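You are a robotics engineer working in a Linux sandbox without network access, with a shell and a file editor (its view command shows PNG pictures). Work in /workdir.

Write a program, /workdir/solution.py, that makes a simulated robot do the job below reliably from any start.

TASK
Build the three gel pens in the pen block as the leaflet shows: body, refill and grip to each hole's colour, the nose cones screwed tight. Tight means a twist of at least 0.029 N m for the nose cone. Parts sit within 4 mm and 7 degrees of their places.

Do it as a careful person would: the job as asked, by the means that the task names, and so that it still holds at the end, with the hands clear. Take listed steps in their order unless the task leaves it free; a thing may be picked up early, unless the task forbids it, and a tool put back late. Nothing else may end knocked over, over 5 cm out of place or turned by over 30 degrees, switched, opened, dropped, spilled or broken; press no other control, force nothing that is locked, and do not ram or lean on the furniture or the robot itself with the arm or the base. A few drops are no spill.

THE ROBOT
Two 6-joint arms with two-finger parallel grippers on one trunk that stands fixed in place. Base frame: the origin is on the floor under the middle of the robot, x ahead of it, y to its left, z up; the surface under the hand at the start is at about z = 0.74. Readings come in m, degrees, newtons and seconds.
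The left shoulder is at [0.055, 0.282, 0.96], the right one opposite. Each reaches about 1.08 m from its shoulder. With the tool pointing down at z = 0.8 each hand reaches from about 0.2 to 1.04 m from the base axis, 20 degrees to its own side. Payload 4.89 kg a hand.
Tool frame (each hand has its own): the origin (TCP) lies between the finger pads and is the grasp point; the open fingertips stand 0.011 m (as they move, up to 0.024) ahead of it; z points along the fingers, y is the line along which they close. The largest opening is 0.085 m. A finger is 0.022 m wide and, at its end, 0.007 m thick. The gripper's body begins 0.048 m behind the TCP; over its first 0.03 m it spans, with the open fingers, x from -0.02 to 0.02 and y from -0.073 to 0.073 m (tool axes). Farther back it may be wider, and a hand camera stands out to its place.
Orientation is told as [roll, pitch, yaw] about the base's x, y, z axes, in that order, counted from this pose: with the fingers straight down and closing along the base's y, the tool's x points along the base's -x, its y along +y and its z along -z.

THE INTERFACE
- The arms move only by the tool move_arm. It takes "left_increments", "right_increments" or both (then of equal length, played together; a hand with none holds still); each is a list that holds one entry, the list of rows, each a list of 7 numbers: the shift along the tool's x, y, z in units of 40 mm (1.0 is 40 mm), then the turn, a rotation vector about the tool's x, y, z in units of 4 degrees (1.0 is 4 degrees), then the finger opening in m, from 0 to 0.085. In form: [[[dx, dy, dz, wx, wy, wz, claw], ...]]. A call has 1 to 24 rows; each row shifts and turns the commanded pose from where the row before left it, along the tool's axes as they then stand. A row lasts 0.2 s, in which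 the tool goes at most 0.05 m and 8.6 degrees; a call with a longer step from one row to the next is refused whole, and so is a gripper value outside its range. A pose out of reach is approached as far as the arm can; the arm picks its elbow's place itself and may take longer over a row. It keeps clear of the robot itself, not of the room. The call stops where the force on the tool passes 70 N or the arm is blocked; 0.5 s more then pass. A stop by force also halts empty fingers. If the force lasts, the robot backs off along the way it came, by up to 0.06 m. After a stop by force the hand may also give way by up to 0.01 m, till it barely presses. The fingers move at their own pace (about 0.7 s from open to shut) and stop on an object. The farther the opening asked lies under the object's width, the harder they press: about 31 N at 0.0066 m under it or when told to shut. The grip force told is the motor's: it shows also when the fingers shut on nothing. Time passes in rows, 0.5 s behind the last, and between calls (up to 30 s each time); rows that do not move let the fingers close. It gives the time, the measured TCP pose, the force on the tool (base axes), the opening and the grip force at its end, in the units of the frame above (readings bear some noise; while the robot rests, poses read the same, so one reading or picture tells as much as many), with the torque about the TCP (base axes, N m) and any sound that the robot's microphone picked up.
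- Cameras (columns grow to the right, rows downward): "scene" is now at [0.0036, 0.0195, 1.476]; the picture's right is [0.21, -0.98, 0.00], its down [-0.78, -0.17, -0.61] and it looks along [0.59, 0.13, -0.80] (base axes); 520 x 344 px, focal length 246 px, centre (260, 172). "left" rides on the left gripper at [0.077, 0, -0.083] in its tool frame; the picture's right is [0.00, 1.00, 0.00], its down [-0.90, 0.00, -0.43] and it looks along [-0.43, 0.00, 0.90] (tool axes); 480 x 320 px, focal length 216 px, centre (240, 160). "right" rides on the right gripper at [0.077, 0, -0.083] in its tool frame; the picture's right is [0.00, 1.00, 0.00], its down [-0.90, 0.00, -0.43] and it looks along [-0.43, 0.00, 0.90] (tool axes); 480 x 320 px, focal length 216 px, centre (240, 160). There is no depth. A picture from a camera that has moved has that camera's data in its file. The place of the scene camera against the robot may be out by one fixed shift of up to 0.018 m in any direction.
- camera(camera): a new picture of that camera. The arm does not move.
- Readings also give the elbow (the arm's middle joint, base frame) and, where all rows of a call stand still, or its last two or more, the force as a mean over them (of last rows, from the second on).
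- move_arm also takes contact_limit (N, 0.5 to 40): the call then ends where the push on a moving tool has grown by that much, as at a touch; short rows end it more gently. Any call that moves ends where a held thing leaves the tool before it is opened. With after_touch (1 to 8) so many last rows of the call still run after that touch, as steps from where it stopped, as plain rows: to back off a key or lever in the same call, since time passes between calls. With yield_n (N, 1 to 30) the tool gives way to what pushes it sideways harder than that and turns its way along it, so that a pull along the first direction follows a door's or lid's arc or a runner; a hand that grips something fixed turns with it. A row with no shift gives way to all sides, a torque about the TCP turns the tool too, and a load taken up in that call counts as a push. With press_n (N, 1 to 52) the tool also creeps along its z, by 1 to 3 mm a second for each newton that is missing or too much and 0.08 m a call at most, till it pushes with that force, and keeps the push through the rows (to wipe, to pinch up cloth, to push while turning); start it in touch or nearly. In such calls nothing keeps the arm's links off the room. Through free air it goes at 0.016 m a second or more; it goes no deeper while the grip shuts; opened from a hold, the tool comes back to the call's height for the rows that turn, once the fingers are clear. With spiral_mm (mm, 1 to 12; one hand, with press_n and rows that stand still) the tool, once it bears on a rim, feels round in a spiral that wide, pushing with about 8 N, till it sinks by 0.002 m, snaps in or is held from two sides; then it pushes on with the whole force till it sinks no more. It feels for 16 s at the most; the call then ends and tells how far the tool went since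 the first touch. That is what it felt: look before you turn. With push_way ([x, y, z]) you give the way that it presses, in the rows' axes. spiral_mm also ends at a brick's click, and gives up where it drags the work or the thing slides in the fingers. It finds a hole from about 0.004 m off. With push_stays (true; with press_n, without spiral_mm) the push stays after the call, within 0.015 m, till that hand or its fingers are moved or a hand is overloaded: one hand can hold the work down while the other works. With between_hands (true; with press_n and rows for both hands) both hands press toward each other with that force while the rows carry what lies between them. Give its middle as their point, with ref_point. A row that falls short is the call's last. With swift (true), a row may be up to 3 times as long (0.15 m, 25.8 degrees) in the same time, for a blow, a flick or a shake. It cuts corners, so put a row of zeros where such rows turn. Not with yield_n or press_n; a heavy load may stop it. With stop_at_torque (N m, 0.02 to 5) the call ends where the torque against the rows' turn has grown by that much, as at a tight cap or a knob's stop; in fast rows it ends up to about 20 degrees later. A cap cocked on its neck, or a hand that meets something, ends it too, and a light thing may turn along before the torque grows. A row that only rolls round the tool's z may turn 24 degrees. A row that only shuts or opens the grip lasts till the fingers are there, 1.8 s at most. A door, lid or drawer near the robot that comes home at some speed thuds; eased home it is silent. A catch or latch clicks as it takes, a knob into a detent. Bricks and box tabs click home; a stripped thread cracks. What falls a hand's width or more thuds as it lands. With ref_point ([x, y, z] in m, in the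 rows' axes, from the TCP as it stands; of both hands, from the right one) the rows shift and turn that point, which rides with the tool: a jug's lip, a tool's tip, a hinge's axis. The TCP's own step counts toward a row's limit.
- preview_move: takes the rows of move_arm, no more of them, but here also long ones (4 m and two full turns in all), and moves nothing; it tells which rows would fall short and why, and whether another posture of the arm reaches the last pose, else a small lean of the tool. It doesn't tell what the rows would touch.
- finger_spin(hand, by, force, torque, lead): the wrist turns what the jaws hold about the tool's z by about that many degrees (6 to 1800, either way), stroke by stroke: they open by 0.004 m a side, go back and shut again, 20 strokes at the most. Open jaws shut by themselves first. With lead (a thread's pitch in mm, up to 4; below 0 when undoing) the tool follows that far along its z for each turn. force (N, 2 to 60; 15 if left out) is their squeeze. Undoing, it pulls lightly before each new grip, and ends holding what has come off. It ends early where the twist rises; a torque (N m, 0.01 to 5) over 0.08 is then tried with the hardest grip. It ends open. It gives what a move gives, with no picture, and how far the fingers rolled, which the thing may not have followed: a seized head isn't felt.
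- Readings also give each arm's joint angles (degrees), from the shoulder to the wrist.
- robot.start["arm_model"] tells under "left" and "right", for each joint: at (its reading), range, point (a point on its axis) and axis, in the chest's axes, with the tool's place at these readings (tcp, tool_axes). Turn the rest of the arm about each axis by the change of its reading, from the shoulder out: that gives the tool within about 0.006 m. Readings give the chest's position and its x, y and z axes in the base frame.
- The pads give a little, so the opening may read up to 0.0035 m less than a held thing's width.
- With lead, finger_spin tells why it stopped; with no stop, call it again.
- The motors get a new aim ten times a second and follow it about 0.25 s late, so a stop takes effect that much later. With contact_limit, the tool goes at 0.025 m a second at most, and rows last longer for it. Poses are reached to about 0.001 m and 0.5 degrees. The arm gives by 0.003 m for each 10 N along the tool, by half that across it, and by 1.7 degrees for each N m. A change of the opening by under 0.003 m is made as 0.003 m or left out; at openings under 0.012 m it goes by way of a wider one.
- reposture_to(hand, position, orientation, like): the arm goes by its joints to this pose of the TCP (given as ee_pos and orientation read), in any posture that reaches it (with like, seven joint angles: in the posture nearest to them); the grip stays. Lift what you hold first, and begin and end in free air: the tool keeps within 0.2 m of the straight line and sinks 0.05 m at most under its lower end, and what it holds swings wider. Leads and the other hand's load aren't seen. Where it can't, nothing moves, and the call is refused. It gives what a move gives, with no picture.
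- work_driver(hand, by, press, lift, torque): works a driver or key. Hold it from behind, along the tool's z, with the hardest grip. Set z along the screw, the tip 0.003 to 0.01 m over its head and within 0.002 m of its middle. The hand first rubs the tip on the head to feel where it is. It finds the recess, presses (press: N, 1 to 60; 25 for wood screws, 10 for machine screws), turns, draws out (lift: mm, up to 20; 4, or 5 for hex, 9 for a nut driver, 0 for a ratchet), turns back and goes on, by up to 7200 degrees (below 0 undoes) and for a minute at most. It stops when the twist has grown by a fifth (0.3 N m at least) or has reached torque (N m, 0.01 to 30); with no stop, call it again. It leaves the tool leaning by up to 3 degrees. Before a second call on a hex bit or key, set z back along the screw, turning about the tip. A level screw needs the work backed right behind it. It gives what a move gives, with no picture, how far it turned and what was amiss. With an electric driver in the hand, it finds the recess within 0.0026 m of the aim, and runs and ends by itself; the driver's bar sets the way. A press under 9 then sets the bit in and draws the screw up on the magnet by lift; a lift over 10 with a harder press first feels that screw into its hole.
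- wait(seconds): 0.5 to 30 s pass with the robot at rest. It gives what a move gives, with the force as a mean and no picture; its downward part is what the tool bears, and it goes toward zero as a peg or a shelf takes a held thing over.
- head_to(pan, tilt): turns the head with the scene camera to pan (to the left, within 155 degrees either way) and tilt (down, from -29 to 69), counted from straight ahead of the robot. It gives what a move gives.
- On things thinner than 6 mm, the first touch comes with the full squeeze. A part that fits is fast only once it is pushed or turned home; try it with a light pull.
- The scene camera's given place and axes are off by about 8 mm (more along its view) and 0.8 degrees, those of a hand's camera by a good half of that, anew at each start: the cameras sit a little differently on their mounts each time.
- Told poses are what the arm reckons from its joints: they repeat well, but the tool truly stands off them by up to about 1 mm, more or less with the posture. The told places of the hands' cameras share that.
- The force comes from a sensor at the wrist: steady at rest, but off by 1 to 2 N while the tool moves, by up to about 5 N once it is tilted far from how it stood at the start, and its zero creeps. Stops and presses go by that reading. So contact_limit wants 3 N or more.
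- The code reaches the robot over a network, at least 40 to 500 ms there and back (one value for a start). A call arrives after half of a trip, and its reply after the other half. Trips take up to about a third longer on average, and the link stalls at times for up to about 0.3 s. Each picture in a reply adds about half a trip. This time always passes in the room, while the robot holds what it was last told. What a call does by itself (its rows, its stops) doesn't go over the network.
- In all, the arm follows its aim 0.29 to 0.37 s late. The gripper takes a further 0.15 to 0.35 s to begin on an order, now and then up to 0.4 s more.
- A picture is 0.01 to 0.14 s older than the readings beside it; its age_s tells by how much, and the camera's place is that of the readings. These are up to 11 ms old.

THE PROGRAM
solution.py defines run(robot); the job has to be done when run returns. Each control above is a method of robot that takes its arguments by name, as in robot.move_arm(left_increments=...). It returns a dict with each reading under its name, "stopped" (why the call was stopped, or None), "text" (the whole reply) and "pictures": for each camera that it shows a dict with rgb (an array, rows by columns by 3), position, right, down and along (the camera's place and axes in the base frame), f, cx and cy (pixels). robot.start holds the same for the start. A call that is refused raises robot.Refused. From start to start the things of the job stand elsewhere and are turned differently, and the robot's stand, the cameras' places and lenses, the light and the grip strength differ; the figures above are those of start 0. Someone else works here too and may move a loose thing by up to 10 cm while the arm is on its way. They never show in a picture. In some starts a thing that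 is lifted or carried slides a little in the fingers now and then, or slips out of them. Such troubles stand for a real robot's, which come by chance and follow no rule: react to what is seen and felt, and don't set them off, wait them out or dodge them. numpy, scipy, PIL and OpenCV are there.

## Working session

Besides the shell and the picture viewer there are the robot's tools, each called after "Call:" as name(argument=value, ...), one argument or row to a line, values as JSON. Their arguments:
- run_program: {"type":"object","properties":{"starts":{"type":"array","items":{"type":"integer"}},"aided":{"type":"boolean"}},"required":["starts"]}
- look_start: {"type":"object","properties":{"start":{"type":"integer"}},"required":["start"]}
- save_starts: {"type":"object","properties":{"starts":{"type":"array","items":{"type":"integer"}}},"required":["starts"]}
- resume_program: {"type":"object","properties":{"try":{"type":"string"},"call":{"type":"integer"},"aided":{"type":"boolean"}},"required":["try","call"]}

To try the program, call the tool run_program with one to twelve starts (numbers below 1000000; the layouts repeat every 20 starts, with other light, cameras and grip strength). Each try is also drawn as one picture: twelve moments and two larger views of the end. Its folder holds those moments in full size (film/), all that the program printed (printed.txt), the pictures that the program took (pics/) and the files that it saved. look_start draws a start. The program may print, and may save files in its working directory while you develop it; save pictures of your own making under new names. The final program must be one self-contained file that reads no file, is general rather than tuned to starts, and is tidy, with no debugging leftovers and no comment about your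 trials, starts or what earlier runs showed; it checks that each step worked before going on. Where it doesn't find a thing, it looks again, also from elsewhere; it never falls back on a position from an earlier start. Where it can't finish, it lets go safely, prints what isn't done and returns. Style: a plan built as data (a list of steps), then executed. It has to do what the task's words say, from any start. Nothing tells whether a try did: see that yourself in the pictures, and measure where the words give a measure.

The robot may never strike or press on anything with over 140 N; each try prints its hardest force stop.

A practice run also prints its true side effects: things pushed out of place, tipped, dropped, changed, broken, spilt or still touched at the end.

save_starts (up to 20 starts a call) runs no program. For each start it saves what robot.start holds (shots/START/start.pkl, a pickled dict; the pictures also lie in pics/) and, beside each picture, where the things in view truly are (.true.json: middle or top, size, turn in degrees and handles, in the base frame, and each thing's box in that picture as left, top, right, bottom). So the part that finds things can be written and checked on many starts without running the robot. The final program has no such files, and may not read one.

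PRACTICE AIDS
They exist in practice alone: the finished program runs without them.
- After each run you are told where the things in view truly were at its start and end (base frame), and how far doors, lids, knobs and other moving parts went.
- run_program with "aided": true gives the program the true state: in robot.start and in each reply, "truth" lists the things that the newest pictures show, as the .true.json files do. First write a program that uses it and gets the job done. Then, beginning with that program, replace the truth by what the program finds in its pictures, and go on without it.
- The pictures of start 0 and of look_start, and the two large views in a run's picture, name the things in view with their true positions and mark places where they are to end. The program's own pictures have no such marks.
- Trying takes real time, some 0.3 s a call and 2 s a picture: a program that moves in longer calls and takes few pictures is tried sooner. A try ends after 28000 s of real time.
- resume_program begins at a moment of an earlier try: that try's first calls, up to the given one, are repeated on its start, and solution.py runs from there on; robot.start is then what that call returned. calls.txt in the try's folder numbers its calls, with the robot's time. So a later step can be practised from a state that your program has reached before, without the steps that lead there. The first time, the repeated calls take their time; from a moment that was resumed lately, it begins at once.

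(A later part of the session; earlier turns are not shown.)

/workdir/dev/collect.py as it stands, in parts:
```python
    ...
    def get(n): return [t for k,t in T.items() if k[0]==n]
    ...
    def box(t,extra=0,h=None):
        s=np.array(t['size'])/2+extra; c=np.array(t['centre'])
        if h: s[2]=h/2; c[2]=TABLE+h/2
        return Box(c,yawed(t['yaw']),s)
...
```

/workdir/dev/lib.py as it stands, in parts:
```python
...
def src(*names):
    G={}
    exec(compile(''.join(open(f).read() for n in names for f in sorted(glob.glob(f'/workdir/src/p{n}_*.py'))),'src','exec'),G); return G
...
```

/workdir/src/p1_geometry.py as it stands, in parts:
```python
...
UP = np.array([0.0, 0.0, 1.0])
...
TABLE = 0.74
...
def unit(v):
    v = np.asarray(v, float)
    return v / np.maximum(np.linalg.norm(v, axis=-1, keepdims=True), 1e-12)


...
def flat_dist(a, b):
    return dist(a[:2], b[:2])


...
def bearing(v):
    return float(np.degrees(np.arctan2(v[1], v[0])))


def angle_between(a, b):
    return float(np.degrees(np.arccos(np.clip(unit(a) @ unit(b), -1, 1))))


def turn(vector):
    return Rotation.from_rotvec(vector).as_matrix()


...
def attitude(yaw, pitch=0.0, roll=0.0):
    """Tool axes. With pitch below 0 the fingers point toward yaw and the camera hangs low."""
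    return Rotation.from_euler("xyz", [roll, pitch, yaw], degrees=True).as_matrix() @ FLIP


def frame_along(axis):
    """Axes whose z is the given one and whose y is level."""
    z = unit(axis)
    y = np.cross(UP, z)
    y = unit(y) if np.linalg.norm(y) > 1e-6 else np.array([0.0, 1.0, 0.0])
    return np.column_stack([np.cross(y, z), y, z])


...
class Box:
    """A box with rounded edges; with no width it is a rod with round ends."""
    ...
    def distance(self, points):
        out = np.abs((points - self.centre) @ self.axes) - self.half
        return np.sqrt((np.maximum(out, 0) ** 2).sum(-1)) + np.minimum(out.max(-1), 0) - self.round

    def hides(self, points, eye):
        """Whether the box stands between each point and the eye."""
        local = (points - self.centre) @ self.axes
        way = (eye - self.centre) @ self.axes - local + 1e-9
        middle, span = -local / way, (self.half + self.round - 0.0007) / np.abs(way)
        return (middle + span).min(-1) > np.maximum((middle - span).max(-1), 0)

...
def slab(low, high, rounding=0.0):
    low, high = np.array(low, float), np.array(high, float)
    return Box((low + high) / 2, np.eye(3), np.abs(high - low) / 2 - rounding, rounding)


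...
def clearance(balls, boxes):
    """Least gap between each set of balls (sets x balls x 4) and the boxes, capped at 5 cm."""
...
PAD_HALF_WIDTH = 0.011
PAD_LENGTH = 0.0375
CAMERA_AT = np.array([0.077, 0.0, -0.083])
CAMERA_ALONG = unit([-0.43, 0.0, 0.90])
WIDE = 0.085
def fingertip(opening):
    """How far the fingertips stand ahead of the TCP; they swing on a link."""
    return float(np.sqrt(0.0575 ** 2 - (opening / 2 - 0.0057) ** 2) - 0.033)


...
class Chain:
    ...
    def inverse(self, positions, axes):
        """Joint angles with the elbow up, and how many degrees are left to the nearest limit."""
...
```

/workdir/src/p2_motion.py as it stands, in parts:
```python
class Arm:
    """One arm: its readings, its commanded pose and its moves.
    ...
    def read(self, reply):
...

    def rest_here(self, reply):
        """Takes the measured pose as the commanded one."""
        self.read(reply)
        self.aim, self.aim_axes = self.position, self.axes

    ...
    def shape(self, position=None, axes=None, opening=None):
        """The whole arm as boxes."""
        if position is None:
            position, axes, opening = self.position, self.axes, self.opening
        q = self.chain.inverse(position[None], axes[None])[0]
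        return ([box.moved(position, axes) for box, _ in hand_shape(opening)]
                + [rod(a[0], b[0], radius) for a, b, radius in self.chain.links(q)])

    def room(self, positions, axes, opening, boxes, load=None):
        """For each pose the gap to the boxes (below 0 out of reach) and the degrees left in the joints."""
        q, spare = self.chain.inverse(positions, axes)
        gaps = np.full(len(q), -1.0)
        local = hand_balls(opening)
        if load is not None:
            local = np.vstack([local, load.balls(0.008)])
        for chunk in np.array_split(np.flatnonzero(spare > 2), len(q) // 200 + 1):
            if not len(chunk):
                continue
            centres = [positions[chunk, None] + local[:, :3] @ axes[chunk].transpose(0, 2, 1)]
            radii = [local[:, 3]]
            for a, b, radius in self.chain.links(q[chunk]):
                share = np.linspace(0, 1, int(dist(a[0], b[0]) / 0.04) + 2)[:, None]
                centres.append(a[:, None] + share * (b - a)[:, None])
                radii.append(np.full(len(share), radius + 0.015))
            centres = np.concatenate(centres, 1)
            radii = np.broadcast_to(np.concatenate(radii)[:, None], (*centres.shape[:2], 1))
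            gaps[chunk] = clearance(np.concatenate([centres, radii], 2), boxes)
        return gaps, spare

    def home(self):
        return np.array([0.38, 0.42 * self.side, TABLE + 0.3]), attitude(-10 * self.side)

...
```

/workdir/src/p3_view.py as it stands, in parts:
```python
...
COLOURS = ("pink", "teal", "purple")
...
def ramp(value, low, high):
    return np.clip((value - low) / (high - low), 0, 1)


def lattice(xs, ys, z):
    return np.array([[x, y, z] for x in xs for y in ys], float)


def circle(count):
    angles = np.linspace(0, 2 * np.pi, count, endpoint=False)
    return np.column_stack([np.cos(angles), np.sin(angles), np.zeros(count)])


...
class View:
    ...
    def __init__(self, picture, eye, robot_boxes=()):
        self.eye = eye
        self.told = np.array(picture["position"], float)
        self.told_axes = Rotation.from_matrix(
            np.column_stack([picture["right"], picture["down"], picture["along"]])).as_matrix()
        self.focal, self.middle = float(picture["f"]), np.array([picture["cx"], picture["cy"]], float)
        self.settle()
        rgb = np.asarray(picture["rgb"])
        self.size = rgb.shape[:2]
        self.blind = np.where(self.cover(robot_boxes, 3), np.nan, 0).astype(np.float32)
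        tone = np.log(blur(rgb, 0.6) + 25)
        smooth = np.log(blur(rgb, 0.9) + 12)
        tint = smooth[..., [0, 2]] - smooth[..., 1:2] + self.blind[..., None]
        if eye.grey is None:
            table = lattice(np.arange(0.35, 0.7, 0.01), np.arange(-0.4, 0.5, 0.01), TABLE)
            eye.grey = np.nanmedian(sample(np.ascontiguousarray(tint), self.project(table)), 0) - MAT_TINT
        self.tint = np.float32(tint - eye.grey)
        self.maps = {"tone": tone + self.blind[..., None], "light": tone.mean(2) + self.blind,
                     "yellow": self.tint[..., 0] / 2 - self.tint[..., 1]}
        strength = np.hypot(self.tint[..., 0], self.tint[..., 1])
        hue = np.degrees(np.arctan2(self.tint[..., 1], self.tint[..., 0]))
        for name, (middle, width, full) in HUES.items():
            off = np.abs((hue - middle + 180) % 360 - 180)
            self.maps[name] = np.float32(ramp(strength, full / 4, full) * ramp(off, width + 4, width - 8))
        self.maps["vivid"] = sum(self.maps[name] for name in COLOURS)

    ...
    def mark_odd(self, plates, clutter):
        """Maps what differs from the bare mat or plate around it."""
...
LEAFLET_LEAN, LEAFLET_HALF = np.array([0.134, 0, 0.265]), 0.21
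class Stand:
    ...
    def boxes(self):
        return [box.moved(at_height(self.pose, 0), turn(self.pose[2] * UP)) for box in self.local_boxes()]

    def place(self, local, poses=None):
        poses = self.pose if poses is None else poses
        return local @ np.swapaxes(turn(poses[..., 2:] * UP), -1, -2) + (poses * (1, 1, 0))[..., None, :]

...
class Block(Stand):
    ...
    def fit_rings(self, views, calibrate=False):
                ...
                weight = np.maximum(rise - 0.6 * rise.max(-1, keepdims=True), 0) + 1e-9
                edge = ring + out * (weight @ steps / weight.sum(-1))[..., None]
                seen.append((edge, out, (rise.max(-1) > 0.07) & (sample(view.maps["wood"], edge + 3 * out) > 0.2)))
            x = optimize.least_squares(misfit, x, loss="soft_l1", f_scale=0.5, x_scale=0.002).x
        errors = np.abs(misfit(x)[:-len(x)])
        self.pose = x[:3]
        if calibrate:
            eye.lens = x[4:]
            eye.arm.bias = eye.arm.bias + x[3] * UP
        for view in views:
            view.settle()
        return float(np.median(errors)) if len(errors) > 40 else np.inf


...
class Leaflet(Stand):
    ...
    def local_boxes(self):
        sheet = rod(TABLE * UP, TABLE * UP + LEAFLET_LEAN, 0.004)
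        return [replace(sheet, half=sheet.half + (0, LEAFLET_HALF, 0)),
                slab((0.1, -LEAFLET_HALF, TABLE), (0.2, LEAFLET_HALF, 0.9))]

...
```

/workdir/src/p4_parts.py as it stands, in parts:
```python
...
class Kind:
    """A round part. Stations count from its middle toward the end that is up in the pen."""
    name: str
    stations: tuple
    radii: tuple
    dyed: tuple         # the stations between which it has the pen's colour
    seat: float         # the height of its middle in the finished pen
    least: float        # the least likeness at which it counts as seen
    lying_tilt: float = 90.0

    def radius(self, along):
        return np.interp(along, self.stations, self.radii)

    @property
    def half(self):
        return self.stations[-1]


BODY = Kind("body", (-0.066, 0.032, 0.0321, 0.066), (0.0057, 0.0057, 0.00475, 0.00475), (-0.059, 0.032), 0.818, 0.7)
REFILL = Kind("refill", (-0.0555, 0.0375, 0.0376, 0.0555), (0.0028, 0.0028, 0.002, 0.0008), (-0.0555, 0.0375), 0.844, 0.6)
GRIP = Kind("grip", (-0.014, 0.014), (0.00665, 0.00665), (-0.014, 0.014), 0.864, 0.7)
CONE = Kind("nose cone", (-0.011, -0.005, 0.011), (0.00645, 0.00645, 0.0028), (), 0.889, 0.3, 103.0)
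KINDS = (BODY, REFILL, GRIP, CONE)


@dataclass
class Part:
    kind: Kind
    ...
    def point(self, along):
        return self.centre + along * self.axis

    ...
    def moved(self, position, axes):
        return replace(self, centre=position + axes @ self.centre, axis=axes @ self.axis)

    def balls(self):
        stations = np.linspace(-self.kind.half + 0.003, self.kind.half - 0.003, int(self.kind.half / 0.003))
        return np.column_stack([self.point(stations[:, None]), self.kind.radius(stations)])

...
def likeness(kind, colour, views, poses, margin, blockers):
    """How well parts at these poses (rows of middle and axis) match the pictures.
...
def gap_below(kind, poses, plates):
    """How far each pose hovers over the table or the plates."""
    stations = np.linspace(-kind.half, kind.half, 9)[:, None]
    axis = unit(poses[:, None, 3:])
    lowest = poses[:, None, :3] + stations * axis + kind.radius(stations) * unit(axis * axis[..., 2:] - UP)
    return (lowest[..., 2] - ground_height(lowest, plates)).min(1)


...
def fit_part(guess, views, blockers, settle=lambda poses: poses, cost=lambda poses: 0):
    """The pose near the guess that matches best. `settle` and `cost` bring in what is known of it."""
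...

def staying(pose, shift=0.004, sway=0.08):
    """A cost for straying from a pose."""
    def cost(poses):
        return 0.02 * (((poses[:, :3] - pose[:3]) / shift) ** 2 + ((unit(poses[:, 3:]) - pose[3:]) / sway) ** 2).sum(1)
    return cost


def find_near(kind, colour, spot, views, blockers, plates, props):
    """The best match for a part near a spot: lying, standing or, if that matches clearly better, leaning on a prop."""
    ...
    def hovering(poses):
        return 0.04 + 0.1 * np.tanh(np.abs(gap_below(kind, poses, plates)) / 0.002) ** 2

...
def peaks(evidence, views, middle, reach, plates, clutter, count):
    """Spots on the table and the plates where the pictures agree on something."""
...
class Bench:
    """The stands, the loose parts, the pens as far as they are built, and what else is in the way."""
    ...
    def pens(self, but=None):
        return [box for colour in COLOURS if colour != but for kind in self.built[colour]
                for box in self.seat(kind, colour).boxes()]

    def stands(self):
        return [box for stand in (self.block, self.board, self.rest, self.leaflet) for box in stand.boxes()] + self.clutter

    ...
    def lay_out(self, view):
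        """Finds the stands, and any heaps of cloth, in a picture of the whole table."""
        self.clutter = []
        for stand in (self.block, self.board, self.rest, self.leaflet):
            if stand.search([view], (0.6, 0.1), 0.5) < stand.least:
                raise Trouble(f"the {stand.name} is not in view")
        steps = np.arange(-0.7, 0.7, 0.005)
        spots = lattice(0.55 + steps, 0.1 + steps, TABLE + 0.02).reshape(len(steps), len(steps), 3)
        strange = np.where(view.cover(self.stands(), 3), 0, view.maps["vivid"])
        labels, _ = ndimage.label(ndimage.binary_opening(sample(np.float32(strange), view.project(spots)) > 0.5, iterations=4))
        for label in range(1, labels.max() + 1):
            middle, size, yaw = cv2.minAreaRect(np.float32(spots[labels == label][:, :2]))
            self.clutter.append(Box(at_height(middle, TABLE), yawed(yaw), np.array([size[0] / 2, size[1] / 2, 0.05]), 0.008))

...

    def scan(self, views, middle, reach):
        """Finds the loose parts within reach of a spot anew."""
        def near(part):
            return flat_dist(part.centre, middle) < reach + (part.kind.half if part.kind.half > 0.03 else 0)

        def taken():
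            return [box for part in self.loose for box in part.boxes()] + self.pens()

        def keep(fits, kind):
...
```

View /workdir/view/a.png

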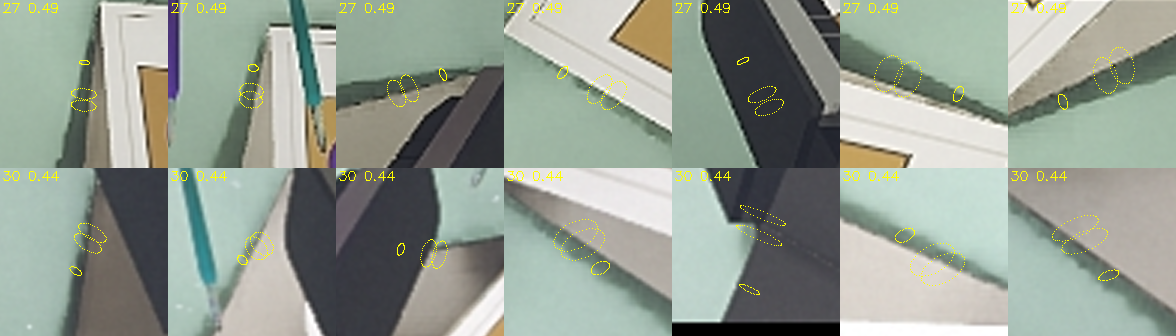

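```bash
cd /workdir; python - <<'E'
s=open('src/p3_view.py').read()
s=s.replace('''                slab((0.1, -LEAFLET_HALF, TABLE), (0.2, LEAFLET_HALF, 0.9))]''','''                slab((0.1, -LEAFLET_HALF, TABLE), (0.2, LEAFLET_HALF, 0.9)),
                slab((-0.003, -LEAFLET_HALF - 0.018, TABLE), (0.21, LEAFLET_HALF + 0.018, TABLE + 0.004))]''')
s=s.replace("sheet.half + (0, LEAFLET_HALF, 0)","sheet.half + (0, LEAFLET_HALF + 0.008, 0)")
s=s.replace('''self.tint[..., 0] / 2 - self.tint[..., 1]}''','''self.tint[..., 0] / 2 - self.tint[..., 1], "odd": self.blind}''')
open('src/p3_view.py','w').write(s)
s=open('src/p4_parts.py').read()
s=s.replace("0.844, 0.6)","0.844, 0.85)")
s=s.replace("return 0.04 + 0.1 * np.tanh(np.abs(gap_below(kind, poses, plates)) / 0.002) ** 2","return kind.least * (0.14 + 0.35 * np.tanh(np.abs(gap_below(kind, poses, plates)) / 0.002) ** 2)")
s=s.replace("def staying(pose, shift=0.004, sway=0.08):","def staying(pose, shift=(0.004, 0.004, 0.0004), sway=(0.08, 0.08, 0.006)):")
s=s.replace('''        steps = np.arange(-0.7, 0.7, 0.005)
        spots = lattice(0.55 + steps, 0.1 + steps, TABLE + 0.02).reshape(len(steps), len(steps), 3)''','''        xs = np.arange(0.35, 1.05, 0.005)
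        spots = lattice(xs, np.arange(-0.6, 0.8, 0.005), TABLE + 0.02).reshape(len(xs), -1, 3)''')
i=s.index('    def scan(self')
s=s[:i]+'''    def missing(self, kind):
        """The colours of this kind that are neither in a pen nor known to lie anywhere; None for a nose cone."""
        known = [part.colour for part in self.loose if part.kind is kind]
        wanted = [colour for colour in COLOURS if kind not in self.built[colour]]
        return [colour for colour in wanted if colour not in known] if kind.dyed else [None] * (len(wanted) - len(known))

    def forget(self, part):
        self.loose = [other for other in self.loose if other is not part]

    def scan(self, views, middle, reach):
        """Finds the loose parts within reach of a spot anew."""
        def taken():
            return [box for part in self.loose for box in part.boxes()] + self.pens()

        def keep(fits):
            for part in sorted(fits, key=lambda part: -part.score):
                solid = taken() + self.leaflet.boxes() + self.clutter
                if (part.score > part.kind.least and part.colour in self.missing(part.kind)
                        and clearance(part.balls()[None], solid)[0] > -0.004):
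                    self.loose.append(part)

        self.loose = [part for part in self.loose if flat_dist(part.centre, middle) > reach]
        blockers, plates = self.blockers(), self.plates()[:2]
        masks = self.board.boxes()[1:] + self.rest.boxes()[1:] + self.block.boxes() + self.leaflet.boxes() + self.clutter
        for kind in KINDS:
            homes = np.array([pose for pose in self.homes(kind) if flat_dist(pose, middle) < reach + 0.005])
            for colour in self.missing(kind) if len(homes) else ():
                pose = homes[np.argmax(likeness(kind, colour, views, homes, 0.0025, blockers))]
                keep([fit_part(Part(kind, colour, pose[:3], pose[3:]), views, blockers, cost=staying(pose))])
            for colour in dict.fromkeys(self.missing(kind)):
                for view in views if kind is CONE else ():
                    view.mark_odd(plates, masks + taken())
                spots = peaks(colour or "odd", views, middle, reach + 0.012, plates, masks + taken(), 2 if colour else 6)
                keep([find_near(kind, colour, spot, views, blockers, plates, self.stands() + taken()) for spot in spots])
'''
s=s.replace('''    lying_tilt: float = 90.0
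''','''    width: tuple        # the opening to ask for, and the least and the most that it then reads
    lying_tilt: float = 90.0
''')
i=s.index('BODY = Kind('); j=s.index('KINDS = ')
s=s[:i]+'''BODY = Kind("body", (-0.066, 0.032, 0.0321, 0.066), (0.0057, 0.0057, 0.00475, 0.00475), (-0.059, 0.032),
            seat=0.818, least=0.65, width=(0.0, 0.008, 0.014))
REFILL = Kind("refill", (-0.0555, 0.0375, 0.0376, 0.0555), (0.0028, 0.0028, 0.002, 0.0008), (-0.0555, 0.0375),
              seat=0.844, least=0.85, width=(0.0, 0.0025, 0.008))
GRIP = Kind("grip", (-0.014, 0.014), (0.00665, 0.00665), (-0.014, 0.014),
            seat=0.864, least=0.7, width=(0.006, 0.0069, 0.015))
CONE = Kind("nose cone", (-0.011, -0.005, 0.011), (0.00645, 0.00645, 0.0028), (),
            seat=0.889, least=0.33, width=(0.0, 0.0115, 0.015), lying_tilt=103.0)
'''+s[j:]
open('src/p4_parts.py','w').write(s)
s=open('src/p2_motion.py').read()
s=s.replace("local = np.vstack([local, load.balls(0.008)])","local = np.vstack([local, load.balls()])")
s=s.replace('''    def rest_here(self''','''    def add_bias(self, change):
        self.bias, self.position, self.aim = self.bias + change, self.position - change, self.aim - change

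    def rest_here(self''')
open('src/p2_motion.py','w').write(s)
s=open('src/p3_view.py').read()
s=s.replace("eye.arm.bias = eye.arm.bias + x[3] * UP","eye.arm.add_bias(x[3] * UP)")
open('src/p3_view.py','w').write(s)
E
cat > src/p5_choices.py <<'E'


# ---------------------------------------------------------------- choosing poses

NECK_TOP, HOLE_MOUTH = 0.884, 0.782
# Per kind: the stations at which the pads may end below, the span that they can grip, and a full grip's length.
GRIPPING = {BODY: ((-0.028, -0.018, -0.008), (-0.059, 0.032), 0.022),
            REFILL: ((0.0, 0.012), (-0.05, 0.0375), 0.022),
            GRIP: ((-0.007, -0.002, 0.002, 0.006), (-0.014, 0.014), 0.013),
            CONE: ((-0.0118,), (-0.011, -0.005), 0.006)}


@dataclass
class Grasp:
    """A pose of the open hand round a part, and how the part then lies in the tool's axes."""
    position: np.ndarray
    axes: np.ndarray
    opening: float
    load: Part
    merit: float = 0.0


def pad_span(load, shift=0.0):
    """The stations between which a held part's axis runs over the pads."""
    tip = fingertip(2 * max(load.kind.radii))
    centre = (load.centre + shift * np.cross(load.axis, (0, 1, 0)))[::2]
    ends = (np.array([[-PAD_HALF_WIDTH, tip - PAD_LENGTH], [PAD_HALF_WIDTH, tip]]) - centre) / (load.axis[::2] + 1e-9)
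    return ends.min(0).max(), ends.max(0).min()


def holds(part):
    """Ways to have a part between the pads so that it can go onto a pen, each with its merit."""
    lower_ends, (low, high), full = GRIPPING[part.kind]
    tip = np.array([0, 0, fingertip(2 * max(part.kind.radii))])
    for lean, offset, lower_end in product(range(-90, 91, 15), np.arange(-0.02, 0.0201, 0.002), lower_ends):
        axis = attitude(0, lean).T @ UP
        load = replace(part, centre=tip + offset * np.cross(axis, (0, 1, 0)), axis=axis)
        load.centre = load.centre + (pad_span(load)[0] - lower_end) * axis
        spans = np.array([pad_span(load, shift) for shift in (-0.002, 0, 0.002)])
        cover = (np.minimum(spans[:, 1], high) - np.maximum(spans[:, 0], low)).min()
        if cover > 0.5 * full:
            wander = np.abs(spans[:, 0] - lower_end).max() * (part.kind is CONE)
            off_middle = abs(load.point(np.clip(spans[1].mean(), low, high))[0])
            yield load, 1.5 * min(cover / full, 1) - 150 * wander - 25 * off_middle - 0.5 * (lean / 90) ** 2


def aligned(load, axis, spins):
    """Tool axes that bring a held part onto an axis, turned about it by each of the spins."""
    return turn(np.radians(spins)[:, None] * axis) @ frame_along(axis) @ frame_along(load.axis).T


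def pen_grasps(part):
    """Grasps of a part from which it can go straight onto a pen."""
    grasps = []
    for (load, merit), sign in product(holds(part), (1, -1) if part.kind is GRIP else (1,)):
        for axes in aligned(load, sign * part.axis, np.arange(0, 360, 15)):
            if axes[2, 2] < -0.4:
                merit_here = merit - 0.5 * (angle_between(axes[:, 2], -UP) / 90) ** 2 - 0.8 * abs(axes[2, 1])
                grasps.append(Grasp(part.centre - axes @ load.centre, axes, 2 * max(part.kind.radii), load, merit_here))
    return grasps


def any_grasps(part):
    """Grasps that serve to lift a part out of a tight place: across it, end to end or in between."""
    grasps, kind = [], part.kind
    for yaw, pitch in product(bearing(part.axis) + np.arange(0, 360, 15), range(-45, 46, 15)):
        axes = attitude(yaw, pitch)
        endwise = abs(part.axis @ axes[:, 1])
        if kind.half > 0.03 and endwise > 0.1:
            continue
        width = 2 * (endwise * kind.half + np.sqrt(1 - endwise ** 2) * max(kind.radii))
        middle = part.point(-0.004 * (kind is CONE) * (1 - endwise)) + 0.007 * abs(part.axis[2]) * (kind is GRIP) * UP
        askew = np.sin(2 * np.arccos(min(endwise / max(np.hypot(*part.axis[:2]), 0.3), 1)))
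        for aside, depth in product((-0.008, -0.004, 0, 0.004, 0.008), (0.0005, 0.002, 0.004, 0.007)):
            position = middle - axes @ (aside, 0, fingertip(width) - depth)
            merit = 1 + 150 * min(depth, 0.004) - 50 * abs(aside) - 1.2 * askew - 0.3 * endwise - 0.3 * abs(pitch) / 45
            grasps.append(Grasp(position, axes, width, part.moved(-axes.T @ position, axes.T), merit))
    return grasps


def clear_grasps(arm, grasps, boxes, least_gap, count=40):
    """The grasps that the arm reaches from above with room round the fingers, the best first."""
    grasps = sorted(grasps, key=lambda grasp: -grasp.merit)
    positions, axes = np.array([grasp.position for grasp in grasps]), np.array([grasp.axes for grasp in grasps])
    widths = np.round([grasp.opening for grasp in grasps], 3)
    tips = np.array([(x, y, 0.024, 0) for x in (-0.011, 0.011) for y in (-1, 0, 1)])
    corners = positions[:, None] + (tips[:, :3] * (1, 0.008, 1)) @ axes.transpose(0, 2, 1)
    near = [box for box in boxes if box.distance(positions[0]) < 0.5]
    hopeful = clearance(np.concatenate([corners, np.zeros((len(grasps), 6, 1))], 2), near) > least_gap - 0.001
    hopeful &= arm.chain.inverse(positions, axes)[1] > 4
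    found, order = [], np.flatnonzero(hopeful)
    for chunk in np.array_split(order[:3000], len(order[:3000]) // 150 + 1):
        for width in np.unique(widths[chunk]):
            group = chunk[widths[chunk] == width]
            for slack in (0.009, 0.005):
                gaps, left = np.full(len(group), 0.003), np.arange(len(group))
                for opening, lift in ((width + slack, 0), (width, 0), (width + slack, 0.012), (width + slack, 0.04)):
                    rooms = arm.room(positions[group[left]] + lift * UP, axes[group[left]], opening, near)[0]
                    gaps[left] = np.minimum(gaps[left], rooms)
                    left = left[gaps[left] > least_gap]
                found += [replace(grasps[i], opening=width + slack, merit=grasps[i].merit + 350 * gap + 70 * slack)
                          for i, gap in zip(group[left], gaps[left])]
        found.sort(key=lambda grasp: -grasp.merit)
        if len(found) >= count and found[count // 4].merit > grasps[chunk[-1]].merit + 1.5:
            break
    return found


def rim_height(kind):
    return HOLE_MOUTH if kind is BODY else NECK_TOP


def tool_position(load, axes, seat, bottom):
    """Where the TCP is when the held part is on the pen's axis with its lower end at a height."""
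    return seat.point((bottom - seat.centre[2]) / seat.axis[2] + load.kind.half) - axes @ load.centre


def deepest(load):
    """The height of a part's lower end when the hand has taken it as far as it can."""
    kind = load.kind
    if kind is REFILL:
        return NECK_TOP - kind.half - pad_span(load)[0]
    return kind.seat - kind.half + 0.003 * (kind is CONE)


def hover_height(kind):
    return {BODY: HOLE_MOUTH + 0.02, REFILL: NECK_TOP + 0.015}.get(kind, NECK_TOP + 0.03)


def seatings(arm, load, seat, boxes):
    """Tool axes in which the arm can put a held part on the pen, the best first, with their merits."""
    axes = aligned(load, seat.axis, np.arange(0, 360, 15))
    width = 2 * max(load.kind.radii)
    merits = np.full(len(axes), np.inf)
    for bottom, lift, opening in ((deepest(load), 0, width + 0.012), (deepest(load), 0.06, width + 0.012),
                                  (hover_height(load.kind), 0.01, width)):
        gaps, spare = arm.room(tool_position(load, axes, seat, bottom) + lift * UP, axes, opening, boxes)
        merits = np.minimum(merits, np.where(gaps > 0.002, 50 * np.minimum(gaps, 0.02) + np.minimum(spare, 25) / 25, -9))
    return [(axes[i], merits[i]) for i in np.argsort(-merits) if merits[i] > 0]


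HOLD_OPENING, HOLD_APPROACH = 0.03, 0.06


def steadying(arm, body, boxes):
    """The best pose in which the arm holds a standing body from the side, with its merit, or None."""
    turns = list(product(range(0, 360, 15), (-75, -60, 60, 75)))
    axes = np.array([attitude(yaw, pitch) for yaw, pitch in turns])
    axes = turn(np.cross(UP, body.axis)) @ axes
    positions = body.point(0.003) - axes @ (0, 0, 0.012)
    merits = np.full(len(axes), np.inf)
    for back in (0, HOLD_APPROACH / 2, HOLD_APPROACH):
        left = np.flatnonzero(merits > 0)
        gaps, spare = arm.room(positions[left] - back * axes[left, :, 2], axes[left], HOLD_OPENING, boxes)
        merits[left] = np.minimum(merits[left], np.where(gaps > 0.003, 50 * np.minimum(gaps, 0.02) + np.minimum(spare, 25) / 25, -9))
    merits -= 0.1 * np.abs(arm.chain.inverse(positions, axes)[0][:, 5]) * (merits > 0.4)
    best = np.argmax(merits)
    return (positions[best], axes[best], merits[best]) if merits[best] > 0 else None


def viewpoints(arm, target, distance, place, boxes, blockers, slant):
    """Poses from which the arm's camera sees a spot at a place in its picture, with lines of sight and costs."""
    axes = np.array([attitude(yaw, pitch) for yaw in range(-180, 180, 20) for pitch in (-55, -40, -25, -10, 10, 30, 50, 65)])
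    sights = axes @ unit(CAMERA_ALONG + place[0] * np.array([0, 1, 0]) + place[1] * np.array([-0.9, 0, -0.43]))
    slants = np.degrees(np.arccos(-sights[:, 2]))
    axes, sights = (array[(slants >= slant[0]) & (slants <= slant[1])] for array in (axes, sights))
    cameras = target - distance * sights
    positions = cameras - axes @ CAMERA_AT
    opening = arm.claw if arm.load is None else arm.opening
    gaps, spare = arm.room(positions, axes, opening, boxes, arm.load)
    around = target + np.vstack([0.007 * circle(4), 0.004 * UP])
    hidden = np.array([np.any([box.hides(around, camera) for box in blockers], 0).mean() for camera in cameras])
    shade = np.linalg.norm((positions - 0.08 * axes[:, :, 2] - target)[:, :2], axis=1)
    good = (gaps > 0.015) & (spare > 6)
    return positions[good], axes[good], sights[good], (2 * hidden + 0.5 * ramp(shade, 0.12, 0.04))[good]
E
cat > dev/t_plan.py <<'E'
import sys; sys.path.insert(0,'dev')
from lib import *
G=src(1,2,3,4,5); globals().update(G)
np.set_printoptions(precision=1,suppress=True,linewidth=200)
class R: pass
def bench(s):
    b=pickle.load(open(f'data/{s}.bench','rb')); B=Bench()
    for k,p in zip((B.block,B.board,B.rest,B.leaflet),b['poses']): k.pose=p
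    B.holes=b['holes']; B.clutter=[Box(**x) for x in b['clutter']]; B.loose=[Part(**dict(p,kind=KINDS[p['kind']])) for p in b['loose']]
    return B
if __name__=='__main__':
  for s in map(int,sys.argv[1:]):
    B=bench(s); r=R(); r.start=load(s)['start']; A={n:Arm(r,n) for n in('left','right')}; t0=time.time(); line=f'{s}'
    for K in KINDS:
        line+=' |'
        for p,c in zip([p for p in B.loose if p.kind is K],COLOURS):
            c=p.colour or c; w,h=(A['left'],A['right']) if K is BODY else (A['right'],A['left'])
            bx=B.boxes(p)+h.shape(*h.home(),WIDE); gs=clear_grasps(w,pen_grasps(p),bx,.0005); seat=B.seat(K,c); got=None
            for g in gs[:30]:
                st=seatings(w,g.load,seat,B.boxes(c))
                for ax,m in st[:4]:
                    hold=(0,0,0) if K is BODY else steadying(h,B.seat(BODY,c),B.boxes(c)+w.shape(tool_position(g.load,ax,seat,deepest(g.load)),ax,.025))
                    if hold: got=(g,m,hold[2]); break
                if got: break
            if got: line+=f' {got[0].merit:.1f}/{got[1]:.1f}/{got[2]:.1f}'
            else:
                ag=clear_grasps(w,any_grasps(p),bx,-.002); line+=f' [{len(gs)} any {ag[0].merit if ag else -9:.1f}]'
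            line+='L'*p.leaning
            B.forget(p); B.built[c].append(K)
    print(line,f'{time.time()-t0:.0f}s',flush=True)
E
export OMP_NUM_THREADS=1; (python dev/t_scan.py $(seq 20 29); python dev/t_plan.py $(seq 20 29)) > /tmp/a.txt 2>&1 & (python dev/t_scan.py $(seq 30 39); python dev/t_plan.py $(seq 30 39)) > /tmp/b.txt 2>&1; wait; cat /tmp/a.txt /tmp/b.txt | sed 's/|b.*|g/|g/'
```

```text
Still running in the background as job /tmp/bash_jobs.1000/afb717bcf230 (pid 3631).
```

```bash
cat /tmp/a.txt /tmp/b.txt | sed 's/|b.*|g/|g/'
```

```text
20 32s cl3 |g 1.26/0.7 1.46/1.0 1.62/1.0 |n 0.62/0.3 0.62/0.4 0.47/0.5 false [('r', 0.34), ('g', 0.26), ('n', 0.27)]
21 27s cl2 |g 1.40/0.5 1.47/1.1 1.12/0.9 |n 0.70/0.7 0.51/1.0 0.48/3.0L false [('r', 0.37), ('g', 0.29), ('n', 0.24)]
22 30s cl3 |g 1.36/0.7 1.37/0.4 1.43/0.6L |n 0.77/1.2 0.69/1.6 0.66/1.2 false [('r', 0.4), ('g', 0.26), ('n', 0.24)]
23 24s cl2 |g 1.31/1.5L 1.62/0.6 1.33/0.9 |n 0.67/0.9 0.65/1.2 0.57/0.4 false [('r', 0.22), ('g', 0.14), ('n', 0.3)]
24 20s cl2 |g 1.42/0.8L 1.59/0.2 1.62/0.1 |n 0.69/0.9 0.55/1.2 0.49/0.8 false [('r', 0.63), ('g', 1.0), ('n', 0.28)]
25 37s cl2 |g 1.39/0.7 1.68/0.8 1.75/1.1 |n 0.58/0.6 0.57/3.0L 0.54/0.5 false [('r', 0.63), ('g', 1.1), ('n', 0.33)]
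26 26s cl2 |g 1.39/0.4 1.22/0.8 1.58/1.0 |n 0.62/0.6 0.51/5.1 false [('g', 0.28), ('n', 0.23)]
27 22s cl2 |g 1.58/0.7 1.64/0.7 1.59/0.7 |n 0.68/1.1 0.67/1.4 0.63/2.8L false [('r', 0.34), ('g', 0.27), ('n', 0.23)]
28 23s cl3 |g 1.25/405.8 1.59/0.4 1.30/0.7 |n 0.80/0.5 0.75/0.9 0.59/0.7 false [('r', 0.83), ('g', 1.25), ('n', 0.5)]
29 34s cl2 |g 1.64/0.7 1.30/0.8L 1.30/0.9 |n 0.55/0.4 0.52/1.1 0.50/1.2 false [('r', 0.55), ('g', 1.01), ('n', 0.25)]
20 | 2.9/1.4/0.0 2.9/1.4/0.0 2.9/1.4/0.0 | 3.2/2.0/1.6 3.2/2.0/1.0 3.2/2.0/1.8 | 3.0/2.0/1.0 2.9/1.9/0.9 2.6/1.2/1.4 | [0 any 1.1] [0 any 2.7] 1.8/1.2/1.8 38s
21 | 2.9/1.4/0.0 2.9/1.4/0.0 2.9/1.4/0.0 | 3.2/2.0/1.7 3.2/2.0/1.5 3.2/2.0/2.0 | 3.2/2.0/1.2 3.2/2.0/1.2 3.0/2.0/1.4 | [0 any 2.1] 0.9/1.3/1.4 2.0/0.6/1.5L 31s
22 | 2.9/1.4/0.0 2.9/1.4/0.0 2.9/1.4/0.0 | 3.2/2.0/1.4 3.2/2.0/1.3 3.2/2.0/1.6 | 3.2/2.0/1.2 2.1/2.0/1.2 3.0/2.0/1.2L | 1.5/2.0/1.4 [0 any 1.7] 1.5/2.0/2.0 43s
23 | 2.9/1.4/0.0 2.9/1.4/0.0 2.9/1.4/0.0 | 3.2/2.0/1.4 3.2/2.0/0.8 3.2/2.0/1.9 | 3.0/2.0/1.1L 3.2/2.0/0.6 3.1/2.0/1.6 | [0 any 1.8] 1.5/1.7/0.9 1.5/2.0/1.6 35s
24 | 2.9/1.4/0.0 2.9/1.4/0.0 2.9/1.4/0.0 | 3.2/1.9/1.7 3.2/2.0/1.0 3.2/2.0/1.9 | 3.1/2.0/1.4L 3.2/2.0/0.7 3.2/2.0/1.4 | 1.2/1.8/1.9 1.0/1.8/1.0 [0 any 3.0] 27s
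25 | 2.9/1.4/0.0 2.9/1.4/0.0 2.9/1.4/0.0 | 3.2/2.0/1.5 3.2/2.0/1.5 3.2/2.0/1.7 | 3.0/2.0/0.9 3.2/2.0/0.9 3.2/2.0/1.4 | [0 any 2.4] 1.0/2.0/1.7L [4 any 3.0] 35s
26 | 2.9/1.4/0.0 2.9/1.4/0.0 2.9/1.4/0.0 | 3.2/2.0/1.9 3.2/2.0/1.7 3.2/2.0/1.7 | 3.2/2.0/1.4 3.0/2.0/1.3 2.2/1.4/1.6 | 1.2/2.0/1.4 [0 any 1.4] 32s
27 | 2.9/1.4/0.0 2.9/1.4/0.0 2.9/1.4/0.0 | 3.2/2.0/2.0 3.2/1.9/1.6 [286 any 3.3] | 2.2/1.5/1.2 [64 any 3.2] 3.2/2.0/1.7 | 1.5/2.0/1.3 [0 any 1.6] 2.0/1.7/1.4L 35s
30 32s cl2 |g 1.47/0.5 1.57/0.5 1.36/0.5 |n 0.67/1.0 0.58/0.3 0.57/0.7 false [('r', 0.69), ('g', 1.1), ('n', 0.31)]
31 35s cl2 |g 1.43/1.5 1.39/1.0 0.91/3.4 |n 0.75/0.8 0.66/1.2 0.53/1.5 false [('r', 0.35), ('g', 0.28), ('n', 0.22)]
32 31s cl2 |g 1.44/0.8 1.42/0.7 1.46/1.0 |n 0.72/0.6 0.64/3.1L 0.57/4.3 false [('r', 0.34), ('g', 0.34), ('n', 0.25)]
33 35s cl2 |g 1.56/0.8 1.41/0.2 1.52/0.2 |n 0.70/0.8 0.67/0.9 0.44/0.9 false [('r', 0.62), ('g', 0.96), ('n', 0.25)]
34 27s cl2 |g 1.17/0.1 1.31/0.7 1.64/0.7 |n 0.55/0.5 0.52/0.4 0.42/0.4 false [('r', 0.42), ('g', 0.3), ('n', 0.25)]
35 30s cl2 |g 1.54/0.8 1.24/2.0L 1.30/0.3 |n 0.62/0.6 0.51/0.7 0.42/0.9 false [('r', 0.38), ('g', 0.34), ('n', 0.24)]
36 29s cl2 |g 1.57/1.4 1.61/0.3 1.64/1.1 |n 0.67/0.3 0.54/0.8 0.51/6.2 false [('r', 0.7), ('g', 1.13), ('n', 0.25)]
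37 31s cl3 |g 1.57/1.1 1.28/0.2 1.74/0.8 |n 0.77/0.7 0.69/0.2 0.68/1.1 false [('r', 0.44), ('g', 0.32), ('n', 0.22)]
38 34s cl2 |g 1.21/0.9 1.39/1.1L 1.67/0.4 |n 0.64/0.7 0.63/1.0 0.49/1.4 false [('r', 0.58), ('g', 0.98), ('n', 0.26)]
39 34s cl3 |g 1.60/0.1 1.57/1.0 1.44/0.2 |n 0.56/1.6L 0.52/1.5 0.46/0.6 false [('r', 0.67), ('g', 1.08), ('n', 0.26)]
30 | 2.9/1.4/0.0 2.9/1.4/0.0 2.9/1.2/0.0 | 3.2/2.0/1.8 3.2/2.0/1.1 3.2/2.0/0.9 | 3.1/2.0/1.4 3.2/2.0/1.0 3.1/2.0/0.9 | [0 any 2.0] [4 any 3.0] 1.9/1.4/0.9 34s
src:1071: RuntimeWarning: invalid value encountered in sqrt
31 | 2.9/1.4/0.0 2.9/1.4/0.0 2.9/1.4/0.0 | 3.2/2.0/1.6 3.2/2.0/1.0 3.2/2.0/2.0 | [24 any 3.2] 3.2/2.0/0.7 2.2/1.6/1.2 | [0 any 1.9] [0 any 2.7] [0 any 1.8] 36s
32 | 2.9/1.4/0.0 2.9/1.4/0.0 2.9/1.4/0.0 | 3.2/2.0/1.4 3.2/2.0/0.9 3.2/2.0/1.8 | 3.2/2.0/0.7 3.2/2.0/0.5 2.2/1.6/1.2 | [0 any 2.3] 2.4/2.0/1.0L [4 any 3.0] 19s
33 | 2.9/1.4/0.0 2.9/1.4/0.0 2.9/1.4/0.0 | 3.2/2.0/2.0 3.2/2.0/0.6 3.2/2.0/1.3 | 2.2/1.6/1.0 3.1/2.0/0.6 3.2/2.0/0.7 | [0 any 2.1] 1.1/2.0/0.9 0.8/1.6/1.5 30s
34 | 2.9/1.4/0.0 2.9/1.4/0.0 2.9/1.4/0.0 | 3.1/2.0/2.0 3.1/2.0/1.2 [286 any 3.3] | 3.1/1.0/1.5 2.2/1.5/1.2 3.2/2.0/1.2 | 1.4/2.0/2.0 [0 any 2.9] 1.0/2.0/1.2 32s
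35 | 2.9/1.4/0.0 2.9/1.4/0.0 2.9/1.4/0.0 | 3.2/2.0/1.6 3.2/2.0/1.5 3.2/2.0/1.8 | 2.2/1.6/1.8 [22 any 2.6]L 3.0/2.0/1.4 | [2 any 3.0] 1.5/1.6/1.4 1.5/0.7/1.8 37s
36 | 2.9/1.4/0.0 2.9/1.4/0.0 2.9/1.4/0.0 | 3.2/2.0/1.7 3.2/2.0/0.9 3.2/2.0/1.4 | 2.2/1.7/1.1 3.1/2.0/0.7 3.2/2.0/0.8 | 0.8/2.0/1.2 [0 any 2.3] [0 any 3.2] 20s
37 | 2.9/1.4/0.0 2.9/1.4/0.0 2.9/1.4/0.0 | 3.2/2.0/1.2 3.2/1.7/1.0 [286 any 3.3] | 3.2/2.0/0.9 3.2/1.9/0.9 [68 any 3.2] | [0 any 2.3] [0 any 2.3] [2 any 3.0] 24s
```

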